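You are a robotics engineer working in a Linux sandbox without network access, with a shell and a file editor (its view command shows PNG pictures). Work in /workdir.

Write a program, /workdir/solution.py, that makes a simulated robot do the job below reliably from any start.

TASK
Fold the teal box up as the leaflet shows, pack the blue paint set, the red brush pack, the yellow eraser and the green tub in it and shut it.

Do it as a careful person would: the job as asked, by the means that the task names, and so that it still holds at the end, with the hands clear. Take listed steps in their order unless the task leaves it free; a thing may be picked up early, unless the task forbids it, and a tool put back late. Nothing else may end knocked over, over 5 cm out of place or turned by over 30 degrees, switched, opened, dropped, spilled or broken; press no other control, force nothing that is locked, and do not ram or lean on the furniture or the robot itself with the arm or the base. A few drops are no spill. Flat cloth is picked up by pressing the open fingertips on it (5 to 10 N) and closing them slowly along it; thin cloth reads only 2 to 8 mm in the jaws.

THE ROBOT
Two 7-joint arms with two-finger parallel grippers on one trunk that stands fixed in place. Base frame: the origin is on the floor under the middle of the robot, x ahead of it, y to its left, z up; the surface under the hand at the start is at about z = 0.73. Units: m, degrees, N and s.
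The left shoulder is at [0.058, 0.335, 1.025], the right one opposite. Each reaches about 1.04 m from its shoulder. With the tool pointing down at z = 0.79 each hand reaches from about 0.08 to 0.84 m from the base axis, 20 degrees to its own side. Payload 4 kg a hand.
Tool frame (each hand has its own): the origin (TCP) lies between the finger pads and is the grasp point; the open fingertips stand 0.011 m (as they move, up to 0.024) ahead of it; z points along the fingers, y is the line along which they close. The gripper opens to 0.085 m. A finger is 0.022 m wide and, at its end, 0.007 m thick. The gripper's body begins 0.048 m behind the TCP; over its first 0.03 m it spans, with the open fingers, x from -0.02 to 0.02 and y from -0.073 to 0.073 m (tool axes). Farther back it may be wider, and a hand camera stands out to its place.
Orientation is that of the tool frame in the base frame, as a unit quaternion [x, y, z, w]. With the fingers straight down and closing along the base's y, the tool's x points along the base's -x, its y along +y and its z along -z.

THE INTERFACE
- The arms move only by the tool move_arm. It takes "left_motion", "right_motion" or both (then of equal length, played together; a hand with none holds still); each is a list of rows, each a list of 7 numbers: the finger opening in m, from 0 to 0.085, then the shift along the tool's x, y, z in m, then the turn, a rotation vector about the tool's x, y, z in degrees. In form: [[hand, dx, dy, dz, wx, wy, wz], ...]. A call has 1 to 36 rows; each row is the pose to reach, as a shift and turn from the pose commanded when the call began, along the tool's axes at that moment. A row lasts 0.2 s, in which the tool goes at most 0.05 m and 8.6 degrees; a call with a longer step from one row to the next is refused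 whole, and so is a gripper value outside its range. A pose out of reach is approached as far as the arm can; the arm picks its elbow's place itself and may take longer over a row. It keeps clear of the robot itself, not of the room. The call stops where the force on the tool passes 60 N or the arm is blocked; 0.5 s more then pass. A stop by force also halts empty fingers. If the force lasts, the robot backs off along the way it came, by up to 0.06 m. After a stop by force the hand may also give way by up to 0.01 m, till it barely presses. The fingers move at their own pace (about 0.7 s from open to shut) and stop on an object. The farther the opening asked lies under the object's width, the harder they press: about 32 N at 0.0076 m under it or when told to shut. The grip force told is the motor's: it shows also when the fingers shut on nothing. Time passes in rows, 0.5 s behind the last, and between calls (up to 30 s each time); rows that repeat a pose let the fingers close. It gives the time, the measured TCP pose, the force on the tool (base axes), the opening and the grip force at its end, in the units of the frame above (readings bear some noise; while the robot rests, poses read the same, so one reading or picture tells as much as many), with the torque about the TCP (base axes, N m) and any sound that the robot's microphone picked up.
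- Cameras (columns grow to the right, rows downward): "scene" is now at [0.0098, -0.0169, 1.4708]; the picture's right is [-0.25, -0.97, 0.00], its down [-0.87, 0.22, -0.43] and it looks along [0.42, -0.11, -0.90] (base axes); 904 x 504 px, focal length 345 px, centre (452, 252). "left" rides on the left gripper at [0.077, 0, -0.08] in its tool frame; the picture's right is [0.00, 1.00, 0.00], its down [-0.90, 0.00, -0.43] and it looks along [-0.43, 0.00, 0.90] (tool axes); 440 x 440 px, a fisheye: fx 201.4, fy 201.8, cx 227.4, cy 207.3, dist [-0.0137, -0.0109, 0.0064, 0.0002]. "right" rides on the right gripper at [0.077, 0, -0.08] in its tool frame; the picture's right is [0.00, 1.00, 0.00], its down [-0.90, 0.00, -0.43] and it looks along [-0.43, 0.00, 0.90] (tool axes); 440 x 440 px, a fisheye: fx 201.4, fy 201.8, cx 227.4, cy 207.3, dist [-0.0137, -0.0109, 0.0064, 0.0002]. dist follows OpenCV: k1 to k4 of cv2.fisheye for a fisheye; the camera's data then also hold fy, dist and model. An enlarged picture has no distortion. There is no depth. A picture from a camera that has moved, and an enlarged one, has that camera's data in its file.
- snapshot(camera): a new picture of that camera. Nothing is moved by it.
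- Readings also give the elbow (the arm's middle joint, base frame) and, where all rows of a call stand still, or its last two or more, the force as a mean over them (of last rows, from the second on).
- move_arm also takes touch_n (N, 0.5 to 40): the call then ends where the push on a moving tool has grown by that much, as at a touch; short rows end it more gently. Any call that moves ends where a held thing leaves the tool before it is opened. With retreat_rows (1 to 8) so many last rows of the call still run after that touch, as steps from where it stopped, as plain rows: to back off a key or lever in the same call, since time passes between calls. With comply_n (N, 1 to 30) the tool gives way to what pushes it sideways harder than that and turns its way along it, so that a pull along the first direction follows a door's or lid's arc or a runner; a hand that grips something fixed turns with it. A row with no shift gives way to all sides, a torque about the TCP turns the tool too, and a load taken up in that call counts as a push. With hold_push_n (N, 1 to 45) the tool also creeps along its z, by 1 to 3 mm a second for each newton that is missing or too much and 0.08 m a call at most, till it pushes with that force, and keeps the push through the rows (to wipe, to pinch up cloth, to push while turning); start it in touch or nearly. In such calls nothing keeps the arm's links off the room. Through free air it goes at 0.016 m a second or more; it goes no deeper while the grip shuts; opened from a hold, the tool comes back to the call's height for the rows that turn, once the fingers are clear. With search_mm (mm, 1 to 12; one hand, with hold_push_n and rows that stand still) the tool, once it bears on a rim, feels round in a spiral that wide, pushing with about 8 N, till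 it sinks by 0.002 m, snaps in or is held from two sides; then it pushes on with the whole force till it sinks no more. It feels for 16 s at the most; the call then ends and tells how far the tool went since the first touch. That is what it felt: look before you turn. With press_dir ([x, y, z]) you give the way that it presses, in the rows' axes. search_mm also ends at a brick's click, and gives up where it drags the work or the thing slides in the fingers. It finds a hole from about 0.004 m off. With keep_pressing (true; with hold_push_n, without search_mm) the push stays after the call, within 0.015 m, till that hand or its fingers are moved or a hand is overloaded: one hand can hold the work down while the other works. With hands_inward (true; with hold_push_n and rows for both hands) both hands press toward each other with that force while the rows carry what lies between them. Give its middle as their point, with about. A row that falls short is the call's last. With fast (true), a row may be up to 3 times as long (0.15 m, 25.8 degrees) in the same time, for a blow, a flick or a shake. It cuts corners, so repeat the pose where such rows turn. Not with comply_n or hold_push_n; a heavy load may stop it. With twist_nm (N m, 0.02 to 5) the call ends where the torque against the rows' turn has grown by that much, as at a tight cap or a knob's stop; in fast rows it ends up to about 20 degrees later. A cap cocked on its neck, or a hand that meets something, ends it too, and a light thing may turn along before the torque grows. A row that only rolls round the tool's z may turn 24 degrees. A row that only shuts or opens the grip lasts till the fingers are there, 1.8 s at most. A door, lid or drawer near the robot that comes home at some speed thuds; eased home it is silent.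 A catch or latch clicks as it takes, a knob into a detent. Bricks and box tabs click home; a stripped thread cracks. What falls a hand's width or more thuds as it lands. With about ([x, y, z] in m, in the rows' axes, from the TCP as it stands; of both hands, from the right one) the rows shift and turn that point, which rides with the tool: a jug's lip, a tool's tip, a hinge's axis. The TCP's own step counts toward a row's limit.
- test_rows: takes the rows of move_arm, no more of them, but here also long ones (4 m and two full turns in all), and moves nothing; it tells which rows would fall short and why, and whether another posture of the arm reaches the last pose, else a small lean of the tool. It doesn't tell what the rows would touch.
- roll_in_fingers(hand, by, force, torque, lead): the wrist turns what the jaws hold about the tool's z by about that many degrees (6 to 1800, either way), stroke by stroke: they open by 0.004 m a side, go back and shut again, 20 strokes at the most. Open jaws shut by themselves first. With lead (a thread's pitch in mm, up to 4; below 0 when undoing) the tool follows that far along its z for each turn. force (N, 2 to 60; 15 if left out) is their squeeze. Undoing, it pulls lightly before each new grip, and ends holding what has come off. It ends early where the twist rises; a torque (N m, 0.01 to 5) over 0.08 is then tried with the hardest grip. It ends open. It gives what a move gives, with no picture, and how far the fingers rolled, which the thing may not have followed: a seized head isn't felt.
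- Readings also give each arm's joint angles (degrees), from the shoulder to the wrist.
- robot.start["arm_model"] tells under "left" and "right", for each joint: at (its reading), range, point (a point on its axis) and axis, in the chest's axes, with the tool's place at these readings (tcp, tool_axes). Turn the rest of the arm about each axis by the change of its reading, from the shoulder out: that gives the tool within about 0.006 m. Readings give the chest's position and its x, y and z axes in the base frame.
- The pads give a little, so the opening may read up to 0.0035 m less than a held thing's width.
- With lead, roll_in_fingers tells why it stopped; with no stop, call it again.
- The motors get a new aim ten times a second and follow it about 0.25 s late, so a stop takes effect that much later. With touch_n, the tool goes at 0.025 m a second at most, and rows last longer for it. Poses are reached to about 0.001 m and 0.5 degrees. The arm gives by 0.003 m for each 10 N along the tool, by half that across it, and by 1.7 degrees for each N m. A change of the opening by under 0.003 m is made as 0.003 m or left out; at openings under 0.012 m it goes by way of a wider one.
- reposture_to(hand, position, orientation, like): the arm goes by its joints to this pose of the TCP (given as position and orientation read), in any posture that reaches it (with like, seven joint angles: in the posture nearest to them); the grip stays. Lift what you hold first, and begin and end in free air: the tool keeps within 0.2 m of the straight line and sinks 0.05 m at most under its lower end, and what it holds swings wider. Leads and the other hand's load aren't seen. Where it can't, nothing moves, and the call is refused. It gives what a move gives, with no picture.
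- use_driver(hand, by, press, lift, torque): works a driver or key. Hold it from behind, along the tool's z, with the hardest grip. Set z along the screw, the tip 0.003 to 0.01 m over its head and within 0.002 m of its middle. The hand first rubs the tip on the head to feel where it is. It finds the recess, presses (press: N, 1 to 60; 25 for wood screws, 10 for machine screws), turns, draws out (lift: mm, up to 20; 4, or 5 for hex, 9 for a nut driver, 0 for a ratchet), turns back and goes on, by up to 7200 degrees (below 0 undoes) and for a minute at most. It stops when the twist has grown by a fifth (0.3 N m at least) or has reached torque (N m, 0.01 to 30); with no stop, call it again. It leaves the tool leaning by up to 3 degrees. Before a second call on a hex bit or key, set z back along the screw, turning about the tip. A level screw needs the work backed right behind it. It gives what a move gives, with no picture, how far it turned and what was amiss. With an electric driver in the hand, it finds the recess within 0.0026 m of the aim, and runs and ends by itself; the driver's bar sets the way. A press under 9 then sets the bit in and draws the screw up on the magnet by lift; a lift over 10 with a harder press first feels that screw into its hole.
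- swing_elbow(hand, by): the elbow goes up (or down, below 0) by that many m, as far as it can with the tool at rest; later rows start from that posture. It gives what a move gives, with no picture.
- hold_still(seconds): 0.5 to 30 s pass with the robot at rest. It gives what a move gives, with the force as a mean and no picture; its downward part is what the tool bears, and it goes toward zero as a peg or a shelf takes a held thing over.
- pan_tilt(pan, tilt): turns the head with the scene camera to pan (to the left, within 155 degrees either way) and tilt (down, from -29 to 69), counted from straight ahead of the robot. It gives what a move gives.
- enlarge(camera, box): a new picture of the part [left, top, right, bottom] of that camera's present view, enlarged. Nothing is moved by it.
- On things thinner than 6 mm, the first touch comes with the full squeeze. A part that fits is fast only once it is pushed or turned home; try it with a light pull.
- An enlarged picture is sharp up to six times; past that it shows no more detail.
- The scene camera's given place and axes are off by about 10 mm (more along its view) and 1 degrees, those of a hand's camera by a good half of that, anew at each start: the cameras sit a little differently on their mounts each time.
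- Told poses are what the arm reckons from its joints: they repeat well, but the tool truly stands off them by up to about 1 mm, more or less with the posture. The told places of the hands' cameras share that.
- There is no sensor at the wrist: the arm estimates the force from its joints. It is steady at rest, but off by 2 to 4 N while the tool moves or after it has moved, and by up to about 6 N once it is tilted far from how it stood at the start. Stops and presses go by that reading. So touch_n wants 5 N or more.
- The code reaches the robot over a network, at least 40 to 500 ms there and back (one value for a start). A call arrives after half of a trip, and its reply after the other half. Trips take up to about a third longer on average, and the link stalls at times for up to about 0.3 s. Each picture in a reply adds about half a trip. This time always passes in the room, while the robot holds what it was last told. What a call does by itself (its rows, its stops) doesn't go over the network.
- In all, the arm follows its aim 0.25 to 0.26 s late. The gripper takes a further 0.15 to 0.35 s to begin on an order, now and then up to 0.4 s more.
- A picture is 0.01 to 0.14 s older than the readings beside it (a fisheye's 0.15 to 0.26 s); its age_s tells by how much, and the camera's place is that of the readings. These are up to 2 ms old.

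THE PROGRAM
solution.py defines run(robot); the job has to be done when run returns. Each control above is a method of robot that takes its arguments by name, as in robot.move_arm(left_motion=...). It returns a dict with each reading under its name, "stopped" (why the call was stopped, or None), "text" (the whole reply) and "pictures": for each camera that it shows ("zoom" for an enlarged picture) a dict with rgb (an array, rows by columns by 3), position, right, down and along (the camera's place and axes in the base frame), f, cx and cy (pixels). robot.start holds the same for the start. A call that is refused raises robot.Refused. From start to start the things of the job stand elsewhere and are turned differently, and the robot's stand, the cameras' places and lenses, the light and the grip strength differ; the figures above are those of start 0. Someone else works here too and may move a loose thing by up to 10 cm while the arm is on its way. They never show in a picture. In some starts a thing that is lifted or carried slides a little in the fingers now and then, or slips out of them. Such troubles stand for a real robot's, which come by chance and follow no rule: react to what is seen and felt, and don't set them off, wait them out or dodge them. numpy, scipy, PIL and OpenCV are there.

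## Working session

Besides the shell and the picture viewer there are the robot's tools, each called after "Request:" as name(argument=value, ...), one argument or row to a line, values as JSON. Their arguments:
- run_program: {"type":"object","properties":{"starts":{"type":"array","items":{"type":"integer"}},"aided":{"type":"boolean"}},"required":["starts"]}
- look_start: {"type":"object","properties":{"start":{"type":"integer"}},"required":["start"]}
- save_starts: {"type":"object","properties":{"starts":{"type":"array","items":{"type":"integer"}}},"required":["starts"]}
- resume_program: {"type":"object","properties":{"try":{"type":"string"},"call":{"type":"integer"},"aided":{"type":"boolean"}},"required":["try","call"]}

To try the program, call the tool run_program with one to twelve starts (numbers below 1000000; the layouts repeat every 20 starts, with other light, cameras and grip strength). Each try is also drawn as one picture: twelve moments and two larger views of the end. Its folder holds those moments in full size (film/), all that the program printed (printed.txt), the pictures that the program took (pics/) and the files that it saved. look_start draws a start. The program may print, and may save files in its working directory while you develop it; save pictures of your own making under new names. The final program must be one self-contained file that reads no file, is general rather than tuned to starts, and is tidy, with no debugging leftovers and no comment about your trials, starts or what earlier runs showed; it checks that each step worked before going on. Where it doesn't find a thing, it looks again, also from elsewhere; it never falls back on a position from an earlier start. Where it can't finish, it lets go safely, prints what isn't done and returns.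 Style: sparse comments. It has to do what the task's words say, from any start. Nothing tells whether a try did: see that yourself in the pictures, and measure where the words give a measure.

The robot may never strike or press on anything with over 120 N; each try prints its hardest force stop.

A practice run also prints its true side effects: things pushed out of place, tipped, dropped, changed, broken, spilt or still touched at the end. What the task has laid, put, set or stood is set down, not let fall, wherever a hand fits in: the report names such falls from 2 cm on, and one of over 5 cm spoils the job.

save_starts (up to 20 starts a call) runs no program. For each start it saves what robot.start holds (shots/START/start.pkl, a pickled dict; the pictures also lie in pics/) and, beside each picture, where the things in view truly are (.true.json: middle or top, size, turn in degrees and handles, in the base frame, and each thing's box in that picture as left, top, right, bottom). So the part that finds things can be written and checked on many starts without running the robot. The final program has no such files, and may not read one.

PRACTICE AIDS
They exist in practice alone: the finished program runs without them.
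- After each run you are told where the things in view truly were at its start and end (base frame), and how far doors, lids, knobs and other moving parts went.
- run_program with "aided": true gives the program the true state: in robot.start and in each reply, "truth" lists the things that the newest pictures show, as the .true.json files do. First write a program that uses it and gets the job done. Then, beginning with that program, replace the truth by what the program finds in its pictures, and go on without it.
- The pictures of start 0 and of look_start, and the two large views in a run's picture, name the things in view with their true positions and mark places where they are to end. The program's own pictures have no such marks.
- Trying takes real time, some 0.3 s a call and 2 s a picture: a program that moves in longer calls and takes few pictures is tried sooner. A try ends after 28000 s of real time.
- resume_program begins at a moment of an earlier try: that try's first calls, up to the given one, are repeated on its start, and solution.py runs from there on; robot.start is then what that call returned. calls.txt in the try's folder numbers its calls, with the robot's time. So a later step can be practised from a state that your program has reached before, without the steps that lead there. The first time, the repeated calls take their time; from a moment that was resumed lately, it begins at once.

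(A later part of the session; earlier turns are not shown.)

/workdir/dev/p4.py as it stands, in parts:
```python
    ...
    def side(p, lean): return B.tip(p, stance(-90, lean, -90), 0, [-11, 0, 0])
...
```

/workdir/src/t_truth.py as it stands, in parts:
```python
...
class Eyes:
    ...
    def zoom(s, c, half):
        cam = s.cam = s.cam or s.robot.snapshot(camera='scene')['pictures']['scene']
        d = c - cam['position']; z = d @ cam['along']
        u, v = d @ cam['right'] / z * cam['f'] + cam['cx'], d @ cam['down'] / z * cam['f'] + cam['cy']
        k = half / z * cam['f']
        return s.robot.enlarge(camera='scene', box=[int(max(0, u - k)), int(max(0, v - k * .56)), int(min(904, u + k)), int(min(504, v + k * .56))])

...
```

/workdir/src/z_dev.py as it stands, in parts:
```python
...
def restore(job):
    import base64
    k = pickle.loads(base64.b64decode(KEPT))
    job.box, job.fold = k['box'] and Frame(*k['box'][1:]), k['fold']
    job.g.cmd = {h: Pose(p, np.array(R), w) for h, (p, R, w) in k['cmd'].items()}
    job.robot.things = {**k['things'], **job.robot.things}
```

Request:
run_program(
  starts=[1,10,16],
  aided=true,
)

```text
start 1: the program ran to its end; ended at 609 s after 245 calls; force stops 0; side effects: none; picture: runs/045_start1/film.png
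truly, at the start (base frame, m): teal box middle [0.472, -0.249, 0.731], turned 142.0 degrees; blue paint set middle [0.421, 0.212, 0.752], turned 36.0 degrees; teal box inside top [0.471, -0.251, 0.733], turned 142.0 degrees; red brush pack middle [0.37, 0.283, 0.751], turned 36.0 degrees; yellow eraser middle [0.444, 0.108, 0.751], turned 36.0 degrees; green tub middle [0.512, 0.157, 0.76], turned 36.0 degrees; teal box front wall middle [0.541, -0.161, 0.731], turned to -0.0 degrees (shut 90.0, open 0.0); starter goods board middle [0.428, 0.202, 0.736], turned 36.0 degrees; teal box wall top middle [0.559, -0.138, 0.731], turned to -0.0 degrees (shut 90.0, open 0.0); teal box inner wall middle [0.577, -0.116, 0.731], turned to -0.0 degrees (shut 90.0, open 0.0); teal box right front ear middle [0.457, -0.095, 0.731], turned to -0.0 degrees (shut 90.0, open 0.0); teal box right side middle [0.388, -0.184, 0.731], turned to -0.0 degrees (shut 90.0, open 0.0); teal box left front ear middle [0.626, -0.227, 0.731], turned to -0.0 degrees (shut 90.0, open 0.0); teal box left side middle [0.557, -0.315, 0.731], turned to -0.0 degrees (shut 90.0, open 0.0); teal box back wall middle [0.403, -0.338, 0.731], turned to -0.0 degrees (shut 90.0, open 0.0); teal box right back ear middle [0.319, -0.272, 0.731], turned to 0.0 degrees (shut 90.0, open 0.0)
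truly, at the end (base frame, m): teal box middle [0.43, -0.126, 0.731], turned -172.0 degrees; blue paint set middle [0.433, -0.133, 0.753], turned 2.0 degrees; teal box inside top [0.431, -0.128, 0.733], turned -172.0 degrees; red brush pack middle [0.424, -0.169, 0.742], turned 2.0 degrees; yellow eraser middle [0.392, -0.089, 0.742], turned -177.0 degrees; green tub middle [0.459, -0.084, 0.751], turned 83.0 degrees; teal box inner wall middle [0.413, -0.011, 0.79], turned to 32.3 degrees (shut 90.0, open 0.0); teal box wall top middle [0.412, 0.001, 0.765], turned to 50.3 degrees (shut 90.0, open 0.0); teal box right front ear middle [0.356, -0.052, 0.766], turned to 87.9 degrees (shut 90.0, open 0.0); teal box left front ear middle [0.48, -0.034, 0.765], turned to 87.7 degrees (shut 90.0, open 0.0); teal box front wall middle [0.415, -0.02, 0.747], turned to 35.8 degrees (shut 90.0, open 0.0); teal box lid flap middle [0.452, -0.272, 0.939], turned to 79.2 degrees (shut 90.0, open 0.0); teal box lid middle [0.451, -0.265, 0.851], turned to 15.8 degrees (shut 90.0, open 0.0); teal box left lid wing middle [0.532, -0.236, 0.86], turned to 69.8 degrees (shut 90.0, open 0.0); teal box right lid wing middle [0.366, -0.261, 0.86], turned to 69.6 degrees (shut 90.0, open 0.0); teal box right side middle [0.341, -0.139, 0.756], turned to 69.5 degrees (shut 90.0, open 0.0)
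truly, parts that move: teal box front wall turns from 90 (shut) to 0 (open) degrees: -0 at the start, -0.1 to 90.8 on the way, 35.8 at the end; teal box wall top turns from 90 (shut) to 0 (open) degrees: -0 at the start, -1.6 to 102.6 on the way, 50.3 at the end; teal box inner wall turns from 90 (shut) to 0 (open) degrees: -0 at the start, -0 to 64.6 on the way, 32.3 at the end; teal box right front ear turns from 90 (shut) to 0 (open) degrees: -0 at the start, -20.1 to 150 on the way, 87.9 at the end; teal box right side turns from 90 (shut) to 0 (open) degrees: -0 at the start, -0 to 143.4 on the way, 69.5 at the end; teal box left front ear turns from 90 (shut) to 0 (open) degrees: -0 at the start, -27.9 to 149.6 on the way, 87.7 at the end; teal box left side turns from 90 (shut) to 0 (open) degrees: -0 at the start, -0 to 146.8 on the way, 70.6 at the end; teal box back wall turns from 90 (shut) to 0 (open) degrees: -0 at the start, -1.6 to 110.2 on the way, 56.1 at the end

start 10: the program ran to its end; ended at 595 s after 241 calls; force stops 1, the hardest at 66 N; side effects: none; picture: runs/045_start10/film.png
truly, at the start (base frame, m): teal box middle [0.537, -0.136, 0.731], turned -156.0 degrees; blue paint set middle [0.537, 0.237, 0.752], turned 142.0 degrees; teal box inside top [0.538, -0.138, 0.733], turned -156.0 degrees; red brush pack middle [0.483, 0.168, 0.751], turned 142.0 degrees; yellow eraser middle [0.629, 0.289, 0.751], turned 142.0 degrees; green tub middle [0.563, 0.34, 0.76], turned 142.0 degrees; starter goods board middle [0.544, 0.247, 0.736], turned 142.0 degrees; teal box front wall middle [0.491, -0.034, 0.731], turned to -0.0 degrees (shut 90.0, open 0.0); teal box right front ear middle [0.393, -0.077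, 0.731], turned to -0.0 degrees (shut 90.0, open 0.0); teal box wall top middle [0.479, -0.007, 0.731], turned to -0.0 degrees (shut 90.0, open 0.0); teal box inner wall middle [0.468, 0.019, 0.731], turned to -0.0 degrees (shut 90.0, open 0.0); teal box right side middle [0.439, -0.18, 0.731], turned to -0.0 degrees (shut 90.0, open 0.0); teal box left front ear middle [0.589, 0.01, 0.731], turned to -0.0 degrees (shut 90.0, open 0.0); teal box left side middle [0.635, -0.092, 0.731], turned to -0.0 degrees (shut 90.0, open 0.0); teal box back wall middle [0.583, -0.239, 0.731], turned to -0.0 degrees (shut 90.0, open 0.0); teal box right back ear middle [0.485, -0.282, 0.731], turned to 0.0 degrees (shut 90.0, open 0.0)
truly, at the end (base frame, m): teal box middle [0.453, -0.39, 0.732], turned 174.0 degrees; blue paint set middle [0.489, -0.173, 0.756], turned 177.0 degrees; teal box inside top [0.453, -0.392, 0.733], turned 174.0 degrees; red brush pack middle [0.447, -0.424, 0.742], turned -172.0 degrees; yellow eraser middle [0.446, -0.266, 0.739], turned 174.0 degrees; green tub middle [0.494, -0.25, 0.748], turned -97.0 degrees; teal box inner wall middle [0.466, -0.271, 0.795], turned to 69.9 degrees (shut 90.0, open 0.0); teal box wall top middle [0.467, -0.264, 0.769], turned to -0.7 degrees (shut 90.0, open 0.0); teal box lid middle [0.44, -0.515, 0.855], turned to 26.9 degrees (shut 90.0, open 0.0); teal box front wall middle [0.465, -0.285, 0.75], turned to 42.1 degrees (shut 90.0, open 0.0); teal box lid flap middle [0.441, -0.506, 0.941], turned to 80.2 degrees (shut 90.0, open 0.0); teal box left front ear middle [0.522, -0.316, 0.765], turned to 93.2 degrees (shut 90.0, open 0.0); teal box left lid wing middle [0.525, -0.506, 0.86], turned to 71.1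 degrees (shut 90.0, open 0.0); teal box right front ear middle [0.359, -0.267, 0.733], turned to 0.2 degrees (shut 90.0, open 0.0); teal box right lid wing middle [0.364, -0.488, 0.86], turned to 87.2 degrees (shut 90.0, open 0.0); teal box back wall middle [0.442, -0.49, 0.753], turned to 55.9 degrees (shut 90.0, open 0.0)
truly, parts that move: teal box front wall turns from 90 (shut) to 0 (open) degrees: -0 at the start, -0.1 to 110.7 on the way, 42.1 at the end; teal box right front ear turns from 90 (shut) to 0 (open) degrees: -0 at the start, -0 to 1.3 on the way, 0.2 at the end; teal box wall top turns from 90 (shut) to 0 (open) degrees: -0 at the start, -1.6 to 12.4 on the way, -0.7 at the end; teal box inner wall turns from 90 (shut) to 0 (open) degrees: -0 at the start, -0 to 138.8 on the way, 69.9 at the end; teal box right side turns from 90 (shut) to 0 (open) degrees: -0 at the start, -0.3 to 14.9 on the way, 0 at the end; teal box left front ear turns from 90 (shut) to 0 (open) degrees: -0 at the start, -26.9 to 159.6 on the way, 93.2 at the end; teal box left side turns from 90 (shut) to 0 (open) degrees: -0 at the start, -0 to 145.8 on the way, 74.3 at the end; teal box back wall turns from 90 (shut) to 0 (open) degrees: -0 at the start, -1.7 to 105.5 on the way, 55.9 at the end

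start 16: the program ran to its end; ended at 113 s after 59 calls; force stops 1, the hardest at 64 N; side effects: none; picture: runs/045_start16/film.png
truly, at the start (base frame, m): teal box middle [0.35, -0.144, 0.731], turned -156.0 degrees; blue paint set middle [0.463, 0.189, 0.752], turned -109.0 degrees; teal box inside top [0.351, -0.146, 0.733], turned -156.0 degrees; red brush pack middle [0.546, 0.16, 0.751], turned -109.0 degrees; yellow eraser middle [0.385, 0.261, 0.751], turned -109.0 degrees; green tub middle [0.357, 0.182, 0.76], turned -109.0 degrees; teal box left front ear middle [0.403, 0.002, 0.731], turned to -0.0 degrees (shut 90.0, open 0.0); teal box front wall middle [0.305, -0.042, 0.731], turned to -0.0 degrees (shut 90.0, open 0.0); teal box wall top middle [0.294, -0.015, 0.731], turned to -0.0 degrees (shut 90.0, open 0.0); teal box left side middle [0.449, -0.101, 0.731], turned to -0.0 degrees (shut 90.0, open 0.0); teal box inner wall middle [0.282, 0.011, 0.731], turned to -0.0 degrees (shut 90.0, open 0.0); teal box right front ear middle [0.207, -0.084, 0.731], turned to -0.0 degrees (shut 90.0, open 0.0); teal box right side middle [0.252, -0.187, 0.731], turned to -0.0 degrees (shut 90.0, open 0.0); teal box left back ear middle [0.493, -0.204, 0.731], turned to 0.0 degrees (shut 90.0, open 0.0); teal box back wall middle [0.396, -0.247, 0.731], turned to -0.0 degrees (shut 90.0, open 0.0); starter goods board middle [0.452, 0.193, 0.736], turned -109.0 degrees
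truly, at the end (base frame, m): teal box middle [0.35, -0.144, 0.732], turned -156.0 degrees; blue paint set middle [0.463, 0.189, 0.752], turned -109.0 degrees; teal box inside top [0.351, -0.146, 0.733], turned -156.0 degrees; red brush pack middle [0.546, 0.16, 0.751], turned -109.0 degrees; yellow eraser middle [0.385, 0.261, 0.751], turned -109.0 degrees; green tub middle [0.357, 0.182, 0.76], turned -109.0 degrees; teal box left back ear middle [0.493, -0.204, 0.732], turned to 0.0 degrees (shut 90.0, open 0.0); teal box left side middle [0.449, -0.101, 0.732], turned to 0.0 degrees (shut 90.0, open 0.0); starter box leaflet middle [0.741, -0.124, 0.863], turned -94.0 degrees; teal box left lid wing middle [0.529, -0.309, 0.731], turned to 0.0 degrees (shut 90.0, open 0.0); teal box back wall middle [0.396, -0.247, 0.732], turned to -0.0 degrees (shut 90.0, open 0.0); teal box right side middle [0.252, -0.187, 0.732], turned to 0.0 degrees (shut 90.0, open 0.0); teal box right front ear middle [0.207, -0.084, 0.732], turned to -0.0 degrees (shut 90.0, open 0.0); teal box lid middle [0.439, -0.345, 0.731], turned to 0.0 degrees (shut 90.0, open 0.0); teal box right back ear middle [0.297, -0.29, 0.732], turned to 0.0 degrees (shut 90.0, open 0.0); teal box left front ear middle [0.403, 0.002, 0.732], turned to -0.0 degrees (shut 90.0, open 0.0)
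truly, parts that move: teal box left front ear turns from 90 (shut) to 0 (open) degrees: -0 at the start, -0 to -0 on the way, -0 at the end; teal box front wall turns from 90 (shut) to 0 (open) degrees: -0 at the start, -0 to -0 on the way, 0 at the end; teal box wall top turns from 90 (shut) to 0 (open) degrees: -0 at the start, -0 to -0 on the way, -0 at the end; teal box left side turns from 90 (shut) to 0 (open) degrees: -0 at the start, -0 to -0 on the way, 0 at the end; teal box inner wall turns from 90 (shut) to 0 (open) degrees: -0 at the start, -0 to -0 on the way, -0 at the end; teal box right front ear turns from 90 (shut) to 0 (open) degrees: -0 at the start, -0 to -0 on the way, -0 at the end; teal box right side turns from 90 (shut) to 0 (open) degrees: -0 at the start, -0 to -0 on the way, 0 at the end; teal box left back ear turns from 90 (shut) to 0 (open) degrees: 0 at the start, 0 to 0 on the way, 0 at the end
FAILED laying the blank straight
```

```bash
cd /workdir && sed -n 1,32p runs/045_start16/log.txt | cut -c1-200; echo; grep -n "== stage 2" -A32 runs/045_start10/log.txt | cut -d- -f2- | cut -c1-200
```

```text
== stage 0 survey (after call 0)
  1 survey:309 t2 L(330,498,291.3) e(1,-20,5) F(-6,-37,13) w0.0 R(97,-4,286.1) w0.0
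  2 survey:312 t5 STOP stopped (left hand): the force on the tool passed its limit at 64 N (t
  3 survey:312 t18
  4 survey:313 t19
  5 find_blank:187 snapshot
  6 survey:315 t24 L(99,371,206.9) e(-9,4,11) w0.0 R(0,1,25.1) w0.0
  7 survey:317 t26 R(-0,2,2.9) e(-0,1,18) w0.0 STOP stopped in row 11 (right hand): the force on the tool changed by as mu
  8 survey:320 t28 R(0,1,203.3) w0.0
  9 survey:323 t30 R(-10,27,195.4) w0.0
 10 shot:189 snapshot
 11 survey:323 t32 R(-80,-129,195.1) w0.0
 12 shot:189 snapshot
 13 survey:323 t36 R(-79,-31,195.2) w0.0
 14 shot:189 snapshot
 15 survey:323 t39 R(-43,-47,195.8) w0.0
 16 shot:189 snapshot
 17 survey:323 t42 R(-126,-185,195.4) w0.0
 18 shot:189 snapshot
 19 survey:325 t45 L(28,226,195.3) e(-15,6,20) w0.0 R(-75,-291,275.4) w0.0
 20 shot:189 snapshot
 21 survey:327 t50 L(265,476,265.6) e(-19,-36,-10) w0.0 STOP stopped in row 14 (left hand): the arm was blocked (hand on something 
table 0.7303086479149832
 22 calibrate:192 snapshot
 23 calibrate:192 enlarge
== stage 1 place_blank (after call 23)
 24 place_blank:346 t55 L(-114,26,97.8) e(14,27,25) w30.0 R(118,-13,81.3) e(-9,-13,8) w30.0
 25 find_box:195 enlarge
 26 take:333 t56 L(-113,26,97.2) e(15,27,69) w30.0 R(118,-13,59.4) e(-9,-13,31) w30.0
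 27 take:335 t57 L(-113,26,97.2) e(14,27,95) w30.0 R(120,-12,53.2) e(-7,-12,51) w30.0
 28 take:336 t60 L(-99,26,106.1) e(14,26,94) w30.0 R(105,-12,63.5) e(-7,-12,51) w30.0
 29 place_blank:350 t64 L(-73,4,104.9) e(14,26,93) w30.0 R(122,-89,62.9) e(-9,-12,51) w30.0

45:== stage 2 fold_sides (after call 41)
 42 take:333 t92 L(-127,-1,28.7) w30.0 R(127,-1,28.7) w30.0
 43 take:335 t93 L(-126,0,2.1) w30.0 R(127,0,3.2) w30.0
 44 take:336 t95 L(-116,-0,11.1) e(-4,-0,-1) F(-6,1,-1) w30.8 R(116,-0,12.0) e(4,-0,-0) w30.8
 45 buckle:363 t97 L(-117,-1,30.4) e(-8,-1,-2) F(-10,1,-1) w31.5 R(115,-1,32.1) e(7,-1,1) F(11,2,-3) w31.5 B-2
 46 buckle:363 t98 L(-116,-2,30.1) e(-14,-2,-3) F(-16,1,-0) w32.3 R(113,-1,33.1) e(10,-1,3) F(16,-0,-3) w32.3 box(-1,-1 y0 t1) S- 6 S+ 8
 47 buckle:363 t99 L(-110,-3,31.6) e(-14,-2,-2) F(-17,2,1) w32.3 R(106,-1,35.1) e(11,-1,7) F(15,-2,5) w31.9 box(3,-2 y0 t4) S- 15 S+ 43 B1
 48 buckle:364 t104 L(-109,-2,32.2) e(-14,-2,-2) F(-17,1,1) w32.3 R(106,-1,35.7) e(10,-1,7) F(15,-0,6) w31.9 box(3,-2 y0 t4) S+ 45
 49 buckle:365 t105 L(-127,0,18.0) w30.0 R(128,0,17.6) w30.0 box(5,-1 y-1 t0) S+ 22 S- 1
 50 buckle:367 t108 L(-135,-0,112.5) w30.0 R(135,0,113.7) w30.0 box(5,-1 y-1 t0)
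 51 find_box:195 enlarge box(5,-1 y-1 t0) S+ 22
 52 bend_side:374 t109 L(-127,35,82.1) w30.0
 53 hold:299 t111 R(18,-55,13.1) w50.2
 54 hold:302 t112 R(19,-55,5.4) e(1,0,7) F(-5,-0,12) w51.3
 55 hold:304 t113 R(19,-55,5.4) e(1,0,8) F(-5,-0,12) w51.3
 56 bend_side:376 t114 L(-127,35,32.8) w30.0 R(19,-55,5.4) e(1,0,8) F(-5,-0,12) w51.3
 57 bend_side:378 t116 L(-116,35,2.6) e(-4,0,-2) w30.4 R(19,-55,5.7) e(1,0,8) F(-4,-0,12) w50.9
 58 bend_side:379 t119 L(-86,35,33.9) w30.0 R(22,-55,5.4) e(3,0,8) F(-2,-1,12) w51.3 box(6,1 y-1 t0)
 59 bend_side:381 t122 L(-33,35,26.4) w30.0 R(22,-55,5.4) e(3,1,8) F(-2,-1,12) w51.3 box(6,1 y-1 t0)
 60 bend_side:388 t132 R(21,-55,5.4) e(3,0,8) F(-2,-1,12) w51.3 box(6,1 y-1 t0)
 61 bend_side:389 t135 L(-86,35,82.7) w30.0 R(21,-54,5.4) e(3,1,8) F(-2,-1,13) w51.3 box(6,1 y-1 t0)
 62 park:292 t138 L(-1,169,109.6) w30.0 R(-1,-170,110.8) w50.2 box(5,1 y-1 t0)
 63 find_box:195 enlarge box(5,1 y-1 t0)
 64 bend_side:374 t140 R(127,-35,81.9) w30.0
 65 hold:299 t142 L(-16,55,13.0) e(2,0,-0) w50.2
 66 hold:302 t143 L(-18,55,6.5) e(0,0,8) F(-2,4,12) w50.9
 67 hold:304 t144 L(-18,55,6.4) e(0,0,12) F(-3,4,17) w51.3
 68 bend_side:376 t145 L(-18,55,6.4) e(0,0,12) F(-3,5,17) w51.3 R(127,-35,32.5) w30.0
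 69 bend_side:378 t147 L(-17,55,6.4) e(1,0,12) F(-3,4,17) w51.3 R(112,-35,3.7) w30.0 S+ 18
 70 bend_side:379 t149 L(-18,55,6.4) e(0,-0,12) F(-3,4,17) w51.3 R(87,-36,34.2) e(2,-1,-0) w30.4 S+ 63
 71 bend_side:381 t152 L(-18,54,6.3) e(0,-1,12) F(-3,4,17) w51.3 R(37,-35,31.9) e(3,-0,5) F(3,0,5) w30.4 S+ 137 EB+ -3 EF+ -3
 72 bend_side:387 t153 L(-18,54,6.4) e(0,-1,12) F(-3,4,17) w51.3 R(36,-35,28.2) e(6,0,8) F(5,-1,10) w30.8 S+ 142 EB+ -14 EF+ -14
 73 bend_side:388 t164 L(-18,54,6.3) e(0,-1,12) F(-3,3,17) w51.3 R(35,-35,26.1) e(4,-0,6) F(4,-1,8) w30.8 S+ 146 EB+ -27 EF+ -27
```

```bash
cd /workdir && sed -n '/== stage 2/,/== stage 5/p' runs/045_start1/log.txt | grep -v "hold:\|park:" | cut -c1-190
```

```text
== stage 2 fold_sides (after call 41)
 42 take:333 t97 L(-127,-0,28.8) w29.9 R(128,0,28.2) w29.9
 43 take:335 t98 L(-126,0,4.0) w29.9 R(126,-0,3.9) F(-0,-0,6) w29.9
 44 take:336 t100 L(-117,-1,10.1) e(-5,-1,-2) F(-5,-0,-1) w31.2 R(115,0,12.7) e(3,-0,1) F(6,2,-0) w31.2 box(-1,0 y-1 t1)
 45 buckle:363 t102 L(-117,-0,30.2) e(-9,-1,-3) F(-9,-1,-2) w31.9 R(114,0,31.8) e(6,-0,1) F(11,1,-1) w31.9 box(-2,0 y-1 t0) B-2
 46 buckle:363 t104 L(-117,-2,31.2) e(-14,-2,-3) F(-14,-0,-3) w33.2 R(112,-0,32.4) e(9,-0,2) F(15,1,-0) w33.2 box(-2,-1 y0 t0) S- 9 S+ 9
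 47 buckle:363 t105 L(-106,-2,35.3) e(-11,-2,1) F(-12,1,3) w32.8 R(103,-0,33.1) e(8,-0,4) F(13,0,4) w32.8 box(-3,-1 y0 t0) S+ 35 S- 38 B-0
 48 buckle:364 t109 L(-106,-2,35.7) e(-11,-2,1) F(-12,1,3) w32.8 R(103,-0,33.2) e(8,-0,4) F(13,0,4) w32.8 box(-3,-1 y0 t0)
 49 buckle:365 t111 L(-127,-0,17.5) w29.9 R(127,-0,18.1) w29.9 box(-4,0 y0 t0) S- 18 S+ 16
 50 buckle:367 t113 L(-136,0,113.2) w29.9 R(135,0,112.6) w29.9 box(-4,0 y0 t0)
 51 find_box:195 enlarge box(-4,0 y0 t0) S- 18 S+ 16
 52 bend_side:374 t115 L(-127,35,84.0) w29.9
 56 bend_side:376 t120 L(-127,35,33.6) w29.9 R(19,-55,6.1) e(1,0,7) F(-4,-2,18) w51.9
 57 bend_side:378 t122 L(-113,35,4.2) w30.4 R(19,-55,6.1) e(1,0,7) F(-3,-2,18) w51.9 S- 14
 58 bend_side:379 t125 L(-90,36,34.4) e(-4,1,-0) F(-5,3,-1) w31.2 R(20,-55,6.1) e(2,0,7) F(-2,-1,17) w51.9 box(3,-0 y-1 t0) S- 56
 59 bend_side:381 t128 L(-34,35,32.8) e(-1,-0,6) F(-3,3,7) w30.8 R(20,-55,6.1) e(2,0,7) F(-2,-1,17) w51.9 box(3,1 y-1 t0) S- 136 EF- -3 EB- -3
 60 bend_side:387 t129 L(-32,35,30.4) e(-1,-0,8) F(-5,3,9) w30.8 R(20,-55,6.2) e(2,0,7) F(-2,-1,17) w51.9 box(3,1 y-1 t0) S- 141 EF- -12 EB- -12
 61 bend_side:388 t140 L(-31,34,29.2) e(-0,-1,7) F(-4,2,7) w30.8 R(20,-55,6.1) e(2,0,6) F(-1,-1,17) w51.9 box(3,-0 y-1 t0) S- 143 EF- -20 EB- -20
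 62 bend_side:389 t142 L(-87,36,83.0) w29.9 R(20,-55,6.1) e(2,0,6) F(-2,-1,17) w51.9 box(3,-0 y-1 t0) S- 85 EF- -8 EB- -8
 65 find_box:195 enlarge box(3,-0 y-1 t0) EF- -8 EB- -8
 66 bend_side:374 t149 R(127,-35,83.9) w29.9
 70 bend_side:376 t155 L(-16,54,6.0) e(2,-1,14) F(-2,6,20) w52.8 R(128,-34,33.0) w29.9
 71 bend_side:378 t157 L(-16,54,6.0) e(2,-1,14) F(-2,6,19) w52.8 R(114,-34,5.5) e(2,1,1) F(5,2,2) w30.8 S+ 14
 72 bend_side:379 t160 L(-17,54,6.0) e(1,-1,14) F(-2,5,19) w52.8 R(90,-36,36.8) e(4,-0,2) F(6,0,1) w31.2 S+ 59
 73 bend_side:381 t163 L(-17,54,6.1) e(1,-1,14) F(-3,5,20) w52.8 R(37,-35,32.0) e(4,0,5) F(4,1,10) w30.8 S+ 137 EB+ -4 EF+ -4
 74 bend_side:387 t164 L(-17,54,6.1) e(1,-1,14) F(-3,5,20) w52.8 R(38,-35,26.9) e(8,0,8) F(8,-1,14) w32.3 S+ 143 EB+ -16 EF+ -16
 75 bend_side:388 t175 L(-17,54,6.1) e(1,-1,14) F(-2,5,20) w52.8 R(36,-35,25.6) e(6,0,7) F(6,-1,12) w31.7 S+ 147 EB+ -28 EF+ -28
 76 bend_side:389 t177 L(-17,54,6.1) e(1,-1,14) F(-3,5,19) w52.8 R(88,-34,83.5) w29.9 S+ 87 EB+ -13 EF+ -13
 79 find_box:195 enlarge EF- -8 EB+ -13 EF+ -13 EB- -8
== stage 3 fold_ears (after call 79)
 83 bend_ear:408 t187 L(-120,111,12.6) w0.0 R(-0,-50,7.1) e(-0,-0,6) F(-1,1,17) w51.7
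 84 bend_ear:409 t190 L(-51,59,13.4) w0.0 R(-0,-50,7.1) e(-0,-0,6) F(-1,1,17) w51.7 EF- 150 S- 82
 85 bend_ear:410 t197 R(-0,-50,7.1) e(-0,-0,6) F(-1,1,17) w51.7
 86 bend_ear:411 t200 L(-56,113,84.3) w0.0 R(-0,-50,7.1) e(-0,-0,6) F(-1,1,17) w51.7 EF- 88 S- 80
 87 bend_ear:408 t202 L(120,110,13.7) w0.0 R(-0,-50,7.1) e(-0,-0,6) F(-1,1,17) w51.7
 88 bend_ear:409 t205 L(50,58,13.9) w0.0 R(-0,-51,7.1) e(-0,-1,6) F(-2,0,16) w51.7 EF+ 150 S+ 84
 89 bend_ear:410 t212 R(0,-51,7.1) e(-0,-1,6) F(-2,0,16) w51.7
 90 bend_ear:411 t214 L(55,112,83.8) w0.0 R(0,-51,7.1) e(0,-1,6) F(-2,0,16) w51.7 EF+ 88 S+ 82
 93 find_box:195 enlarge EF+ 88 EF- 88 EB- -8 EB+ -13
 97 bend_ear:408 t226 L(1,28,7.0) e(1,-0,9) F(-2,4,14) w52.4 R(-118,-111,15.3) w0.0
 98 bend_ear:409 t229 L(1,28,7.1) e(1,-0,9) F(-2,4,13) w52.4 R(-53,-56,14.9) w0.0 EB- 151
 99 bend_ear:410 t237 L(1,28,7.2) e(1,-0,9) F(-2,4,13) w52.4
100 bend_ear:411 t240 L(1,28,7.2) e(1,-0,9) F(-2,4,13) w52.4 R(-55,-113,85.2) w0.0 EB- 89
101 bend_ear:408 t242 L(1,28,7.1) e(1,-0,9) F(-2,4,14) w52.4 R(120,-109,15.3) w0.0
102 bend_ear:409 t245 L(1,28,7.1) e(1,-0,9) F(-2,4,13) w52.4 R(54,-56,15.2) w0.0 EB+ 154
103 bend_ear:410 t254 L(1,27,7.2) e(1,-1,9) F(-2,4,13) w52.4
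104 bend_ear:411 t257 L(1,27,7.1) e(1,-1,9) F(-2,4,13) w52.4 R(56,-112,85.5) e(1,0,2) w0.0 EB+ 91
107 find_box:195 enlarge EF+ 88 EF- 88 EB- 89 EB+ 91
108 fold_ears:421 t263 L(-91,0,40.7) w30.4 R(90,1,40.2) w29.9
109 fold_ears:422 t266 L(-91,0,82.5) w30.4 R(91,0,82.9) w29.9 S- 86 S+ 88
111 find_box:195 enlarge EF+ 88 EB- 89 EF- 88 EB+ 91
== stage 4 fold_front (after call 111)
115 find_box:195 enlarge EB+ 91 EB- 89 S+ 88 S- 86 EF+ 88 EF- 88
116 raise_front:429 t277 L(0,189,28.2) w30.4 R(0,-26,8.0) e(0,1,11) F(-1,1,28) w53.2
117 raise_front:431 t279 L(0,177,3.9) e(1,4,1) F(1,7,3) w31.7 R(0,-26,8.0) e(0,1,11) F(-1,1,27) w53.2
118 raise_front:432 t284 L(0,153,44.4) e(1,7,4) F(-1,14,10) w32.3 R(1,-27,8.1) e(1,-1,11) F(-1,-2,26) w53.7 box(-0,-2 y0 t0) I47 T8
119 raise_front:433 t287 L(0,152,45.2) e(0,7,5) F(-1,13,10) w31.9 R(1,-27,8.0) e(1,-1,11) F(-1,-2,26) w53.7 box(-0,-2 y0 t0) I51 T6
120 raise_front:434 t289 L(-0,190,27.8) w29.7 R(1,-27,8.0) e(1,-1,11) F(-2,-2,27) w53.7 box(-0,-2 y0 t0) I25 T0
121 raise_front:436 t291 L(-0,173,5.3) w29.7 R(1,-27,8.0) e(1,-1,11) F(-1,-1,26) w53.7 box(-0,-2 y0 t0) I19 T-2
122 raise_front:437 t295 L(-0,118,78.1) F(1,5,-0) w29.9 R(1,-27,8.0) e(1,-1,11) F(-1,-1,27) w53.7 box(-0,-2 y0 t0) I50 T12 F30
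123 raise_front:438 t298 L(0,43,92.4) w29.7 R(1,-27,8.0) e(1,-1,11) F(-1,-1,27) w53.7 box(-0,-2 y0 t0) I47 T10 F82
124 raise_front:439 t301 L(0,160,124.1) w29.7 R(1,-27,8.0) e(1,-1,11) F(-1,-1,27) w53.7 box(-0,-2 y0 t0) I26 T1 F39
125 find_box:195 enlarge box(-0,-2 y0 t0) EB+ 91 EB- 89 S+ 88 I26 S- 86 EF+ 88 EF- 88 F39
126 roll_front:446 t305 L(-0,186,69.2) w50.4 R(1,-25,8.0) e(1,-1,11) F(-1,-1,27) w53.7
127 roll_front:447 t308 L(-0,77,80.3) w50.8 R(1,-25,8.0) e(1,-1,11) F(-1,-1,27) w53.7 I41 T8 F88 EF+ 90
128 roll_front:449 t310 L(-0,89,69.2) e(-0,-1,2) w51.3 R(1,-25,8.0) e(1,-1,11) F(-1,-1,27) w53.7 EF- 90
129 roll_front:450 t313 L(1,79,55.3) e(1,-0,17) F(-3,8,24) w53.7 R(1,-25,8.0) e(1,-1,11) F(-1,-1,26) w53.7 T70 I29 F91 EF+ 98 EF- 96
130 roll_front:451 t316 L(1,78,54.8) e(1,-0,16) F(-3,8,24) w53.7 R(1,-25,8.0) e(1,-1,11) F(-1,-1,26) w53.7 T75 I25 S- 87
131 roll_front:452 t318 L(1,65,56.7) e(1,25,10) w49.9 I30 T60 EF- 93 EF+ 93 STOP stopped in row 5 (left hand): the held thing left the tool; the comman
132 roll_front:452 t320 L(1,39,46.6) w49.9 I40 T69
133 roll_front:455 t322 L(0,54,14.8) e(0,-3,1) w49.5 I62 F89 T96 EF- 90 EF+ 90 S+ 90 S- 90
134 roll_front:455 t323 L(-0,69,13.7) e(-0,-4,1) F(2,-5,3) w49.9 box(-0,14 y0 t0) I64
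135 roll_front:455 t325 L(-1,92,13.4) e(-1,-6,2) F(0,-6,3) w49.9 box(-0,37 y0 t0) EB+ 46 EB- 49
136 roll_front:456 t328 L(-1,92,13.3) e(-1,-5,2) F(0,-7,3) w49.9 box(-0,37 y0 t0)
137 roll_front:457 t332 L(1,51,108.4) e(1,-0,-2) w49.5 box(-0,37 y0 t0) I36 T55 EF+ 88 EF- 88 F52
139 find_box:195 enlarge box(-0,37 y0 t0) EB+ 46 EB- 49 I36 T55 S+ 89 S- 89 F52 EF- 88 EF+ 88
140 seat_front:462 t335 L(0,83,61.0) w0.0 I45 T72 F41
141 seat_front:464 t338 L(0,78,54.5) e(-0,-4,25) F(-7,7,37) w0.0 I58 T65 F45 EF- 108 EF+ 107
142 seat_front:465 t343 L(0,74,53.9) e(-0,-7,24) F(-7,3,35) w0.0 F48 EF- 137 EF+ 138
143 seat_front:466 t344 L(-0,82,109.8) w0.0 I36 T55 F44 EF- 88 EF+ 88 STOP stopped in row 3 (left hand): the held thing left the tool; the comman
144 seat_front:466 t345 L(-0,82,110.0) w0.0
146 find_box:195 enlarge I36 T55 F44 EF- 88 EF+ 88 EB+ 69 EB- 70
== stage 5 raise_back (after call 146)
```

```bash
cd /workdir && ls runs/045_start16/ runs/045_start16/film runs/045_start16/pics | head -50; grep -h "STOP" runs/045_start10/log.txt | cut -c1-220; python3 - <<'E'
import pickle
I=pickle.load(open('runs/045_start16/index.pkl','rb'))
for i in I[:9]: print(i['n'],i['name'],i['last']['left_joint angles'],i['last']['left_elbow'],i['last']['right_joint angles'],i['last']['right_elbow'])
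I=pickle.load(open('runs/045_start1/index.pkl','rb'))
for i in I[:9:2]+I[-14::2]: print(i['n'],i['name'],i['last']['left_joint angles'],i['last']['left_elbow'],i['last']['right_joint angles'],i['last']['right_elbow'])
E
grep -h '!!' runs/045_start1/log.txt runs/045_start10/log.txt | cut -c1-250
```

```text
runs/045_start16/:
calls.txt
film
film.png
index.pkl
log.txt
pics
printed.txt
solution.py
stage0.pkl
stage1.pkl

runs/045_start16/film:
00_0s.png
01_18s.png
02_19s.png
03_32s.png
04_39s.png
05_50s.png
06_55s.png
07_70s.png
08_79s.png
09_94s.png
10_100s.png
11_113s.png

runs/045_start16/pics:
000_left.json
000_left.png
000_right.json
000_right.png
000_scene.json
000_scene.png
007_scene.json
007_scene.png
013_right.json
013_right.png
016_right.json
016_right.png
018_right.json
018_right.png
021_right.json
021_right.png
023_right.json
023_right.png
026_left.json
026_left.png
028_scene.json
028_scene.png
029_zoom.json
  7 survey:317 t34 R(-0,-1,1.7) e(-0,-1,17) w0.0 STOP stopped in row 11 (right hand): the force on the tool changed by as mu
 75 park:292 t168 L(-19,56,55.3) e(-19,-107,-56) w50.2 R(87,-35,85.4) e(92,135,-25) w30.0 STOP stopped in row 3 (left hand): the held thing left the tool; the comman
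 89 park:292 t204 L(55,112,84.5) e(55,-58,-25) w0.0 R(-1,-50,51.6) e(-1,111,-60) w50.2 STOP stopped in row 3 (right hand): the held thing left the tool; the comma
103 park:292 t246 L(-0,28,55.7) e(-0,-133,-56) w50.2 R(57,-113,86.0) e(57,57,-24) w0.0 STOP stopped in row 3 (left hand): the held thing left the tool; the comman
129 roll_front:452 t305 L(3,41,56.4) e(3,1,9) w49.0 I66 T8 F109 EF+ 149 S+ 64 STOP stopped in row 8 (left hand): the held thing left the tool; the comman
185 park:292 t471 L(-4,32,54.2) e(-4,-130,-58) w50.2 STOP stopped in row 3 (left hand): the held thing left the tool; the comman
204 pack:568 t507 L(4,-2,57.4) e(3,-0,48) w53.2 box(1,-75 y-1 t0) I113 T6 F67 EF+ 88 S+ 89 B9 STOP stopped in row 7 (left hand): the force on the tool passed its limit a
5 scene [-4.9, 5.3, 7.1, 105.0, 4.2, 65.0, -113.6] [0.0989, 0.3389, 1.444] [-25.5, 8.5, -8.4, 100.6, 1.3, 70.9, -73.2] [0.1129, -0.3609, 1.4412]
10 right [9.3, -1.0, -8.4, 124.9, -3.9, 57.0, -103.7] [0.0531, 0.3369, 1.4449] [16.2, 12.8, -25.1, 112.9, 6.5, 55.6, -144.5] [0.1481, -0.3108, 1.436]
12 right [9.3, -1.0, -8.4, 124.9, -3.9, 57.0, -103.6] [0.0531, 0.3369, 1.4449] [-5.8, 3.0, -13.1, 123.5, 0.5, 53.6, -107.7] [0.0799, -0.3379, 1.445]
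14 right [9.3, -1.0, -8.5, 124.9, -3.9, 57.0, -103.7] [0.0531, 0.3369, 1.4449] [4.0, 2.1, -25.4, 124.5, 1.5, 53.5, -40.2] [0.0732, -0.335, 1.4449]
16 right [9.3, -1.0, -8.4, 124.9, -3.9, 57.0, -103.6] [0.0531, 0.3369, 1.4449] [-6.0, 8.3, -34.3, 118.8, 5.8, 54.7, 48.7] [0.1159, -0.3419, 1.4418]
18 right [9.3, -1.0, -8.4, 124.9, -3.9, 57.0, -103.6] [0.0531, 0.3369, 1.4449] [-21.9, 0.3, -13.5, 126.0, -0.2, 53.7, -1.4] [0.0591, -0.3351, 1.446]
20 left [28.5, 11.8, -20.2, 113.7, 1.2, 54.4, -137.0] [0.137, 0.2951, 1.4372] [-21.6, 8.3, -3.9, 100.6, 0.5, 71.0, -72.5] [0.1141, -0.357, 1.4409]
22 scene [-8.3, 5.9, 6.2, 105.5, -3.2, 67.4, -75.9] [0.103, 0.3419, 1.443] [-21.6, 8.3, -4.0, 100.7, 0.6, 70.9, -72.4] [0.1141, -0.357, 1.4409]
23 zoom [-8.3, 5.9, 6.2, 105.5, -3.2, 67.4, -75.9] [0.103, 0.3419, 1.443] [-21.6, 8.3, -4.0, 100.7, 0.6, 70.9, -72.4] [0.1141, -0.357, 1.4409]
5 scene [-18.0, 10.2, -11.7, 98.6, 9.3, 73.0, -81.5] [0.1281, 0.3581, 1.439] [-25.7, 8.2, -8.8, 100.7, 1.3, 71.0, -73.3] [0.1111, -0.36, 1.4408]
12 right [2.3, 16.8, -25.2, 101.3, 3.2, 57.9, -122.7] [0.1789, 0.3309, 1.4279] [-20.5, 18.9, -13.4, 103.2, 4.9, 58.5, -94.9] [0.1839, -0.382, 1.423]
16 right [2.3, 16.8, -25.2, 101.3, 3.2, 57.9, -122.7] [0.1789, 0.3309, 1.4279] [-37.1, 28.5, -57.6, 103.2, 26.6, 63.4, 50.1] [0.2109, -0.4551, 1.397]
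20 left [23.9, 29.2, -24.3, 83.2, 10.3, 63.5, -143.8] [0.248, 0.2531, 1.393] [-35.2, 9.1, -19.8, 100.4, 3.2, 71.0, -75.5] [0.109, -0.372, 1.4409]
23 zoom [-29.5, 4.8, -11.0, 106.3, -10.9, 66.0, -74.7] [0.0871, 0.351, 1.4442] [-35.3, 9.2, -19.9, 100.3, 3.2, 71.0, -75.3] [0.1101, -0.372, 1.4409]
190 zoom [53.2, 35.9, 17.3, 93.6, -12.8, 52.0, -124.5] [0.2131, 0.134, 1.3649] [-42.3, 18.8, -26.3, 85.1, 8.7, 78.4, 18.8] [0.154, -0.424, 1.424]
193 left [35.0, 14.4, 17.0, 135.3, 18.1, 24.2, -70.4] [0.15, 0.274, 1.4321] [-42.3, 18.8, -26.3, 85.1, 8.6, 78.4, 18.8] [0.154, -0.424, 1.424]
201 zoom [52.6, 36.1, 16.6, 93.0, -12.4, 53.1, -124.2] [0.2159, 0.1351, 1.3641] [-42.3, 18.7, -26.3, 85.1, 8.6, 78.4, 18.8] [0.1538, -0.424, 1.4239]
210 zoom [57.1, 37.9, 18.9, 90.3, -14.2, 53.9, -132.6] [0.2059, 0.115, 1.3549] [-42.2, 18.7, -26.3, 85.1, 8.6, 78.4, 18.8] [0.154, -0.4241, 1.424]
213 left [14.3, 33.2, -23.1, 102.1, 17.2, 48.2, 8.6] [0.2829, 0.279, 1.3778] [-42.2, 18.7, -26.2, 85.1, 8.6, 78.4, 18.8] [0.154, -0.4241, 1.424]
221 zoom [58.3, 38.3, 21.1, 90.0, -15.8, 54.9, -131.1] [0.203, 0.1099, 1.3542] [-42.2, 18.8, -26.2, 85.1, 8.6, 78.4, 18.8] [0.1542, -0.4242, 1.424]
230 zoom [58.8, 38.2, 22.1, 90.2, -16.8, 54.9, -130.1] [0.2011, 0.1089, 1.354] [-42.2, 18.8, -26.2, 85.1, 8.6, 78.4, 18.8] [0.154, -0.424, 1.4241]
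```

View /workdir/runs/045_start16/film.png

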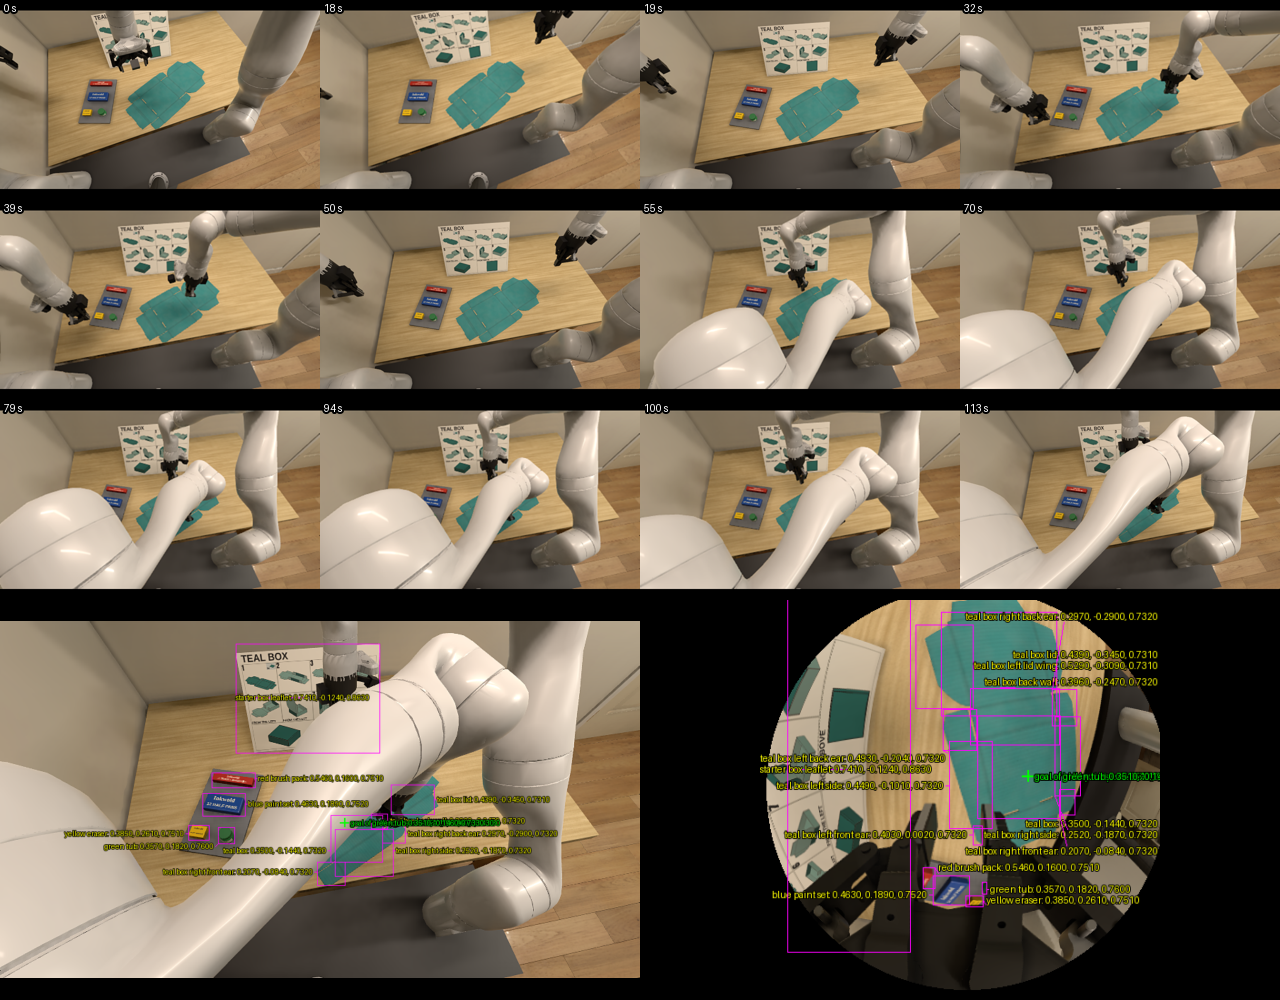

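```bash
cd /workdir
cat runs/045_start1/pics/029_zoom.json | tr -d ' \n' | cut -c1-600; echo; cat runs/045_start1/pics/028_scene.json | tr -d ' \n' | cut -c1-600; echo; cat runs/045_start1/pics/013_right.json | tr -d ' \n' | cut -c1-700; echo; ls runs/045_start1/pics/*.png | xargs -n1 basename | tr '\n' ' '
python3 - <<'E'
import cv2,glob,numpy as np
d='runs/045_start1/pics/'
a=[cv2.imread(f) for f in sorted(glob.glob(d+'*_right.png'))[1:4:2]+sorted(glob.glob(d+'*_left.png'))[1:3]]
z=sorted(glob.glob(d+'*zoom.png'))
b=[cv2.resize(cv2.imread(z[i]),(880,490),interpolation=cv2.INTER_AREA) for i in (1,8,10,17)]
cv2.imwrite('tmp/a.png',np.vstack([np.hstack(a),np.hstack(b[:2]),np.hstack(b[2:])]))
E
```

```text
{"position":[0.017,-0.0132,1.4762],"right":[-0.175,-0.9846,-0.0002],"down":[-0.8526,0.1516,-0.5001],"along":[0.4924,-0.0874,-0.866],"f":981.2,"cx":212.5,"cy":278.5,"age_s":0.052}

{"position":[0.017,-0.0132,1.4762],"right":[-0.175,-0.9846,-0.0001],"down":[-0.8526,0.1516,-0.5001],"along":[0.4924,-0.0874,-0.866],"f":352.4,"cx":452.0,"cy":252.0,"age_s":0.045}

{"position":[0.4389,-0.3054,1.0294],"right":[-0.9845,0.1755,0.0015],"down":[0.1592,0.8894,0.4285],"along":[0.0738,0.4221,-0.9036],"f":201.4,"cx":227.4,"cy":207.3,"fy":201.8,"dist":[-0.0137,-0.0109,0.0064,0.0002],"model":"fisheye","age_s":0.22}

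000_left.png 000_right.png 000_scene.png 007_scene.png 013_right.png 016_right.png 018_right.png 021_right.png 023_right.png 026_left.png 028_scene.png 029_zoom.png 032_zoom.png 041_zoom.png 044_zoom.png 052_zoom.png 065_zoom.png 082_zoom.png 099_zoom.png 116_zoom.png 133_zoom.png 138_zoom.png 142_zoom.png 154_zoom.png 169_zoom.png 177_zoom.png 182_zoom.png 190_zoom.png 198_zoom.png 207_zoom.png 216_zoom.png 227_zoom.png 228_zoom.png 230_left.png 238_zoom.png 239_zoom.png 241_left.png 248_zoom.png 249_zoom.png 252_left.png 259_zoom.png 260_zoom.png 262_left.png 270_zoom.png 286_zoom.png 
```

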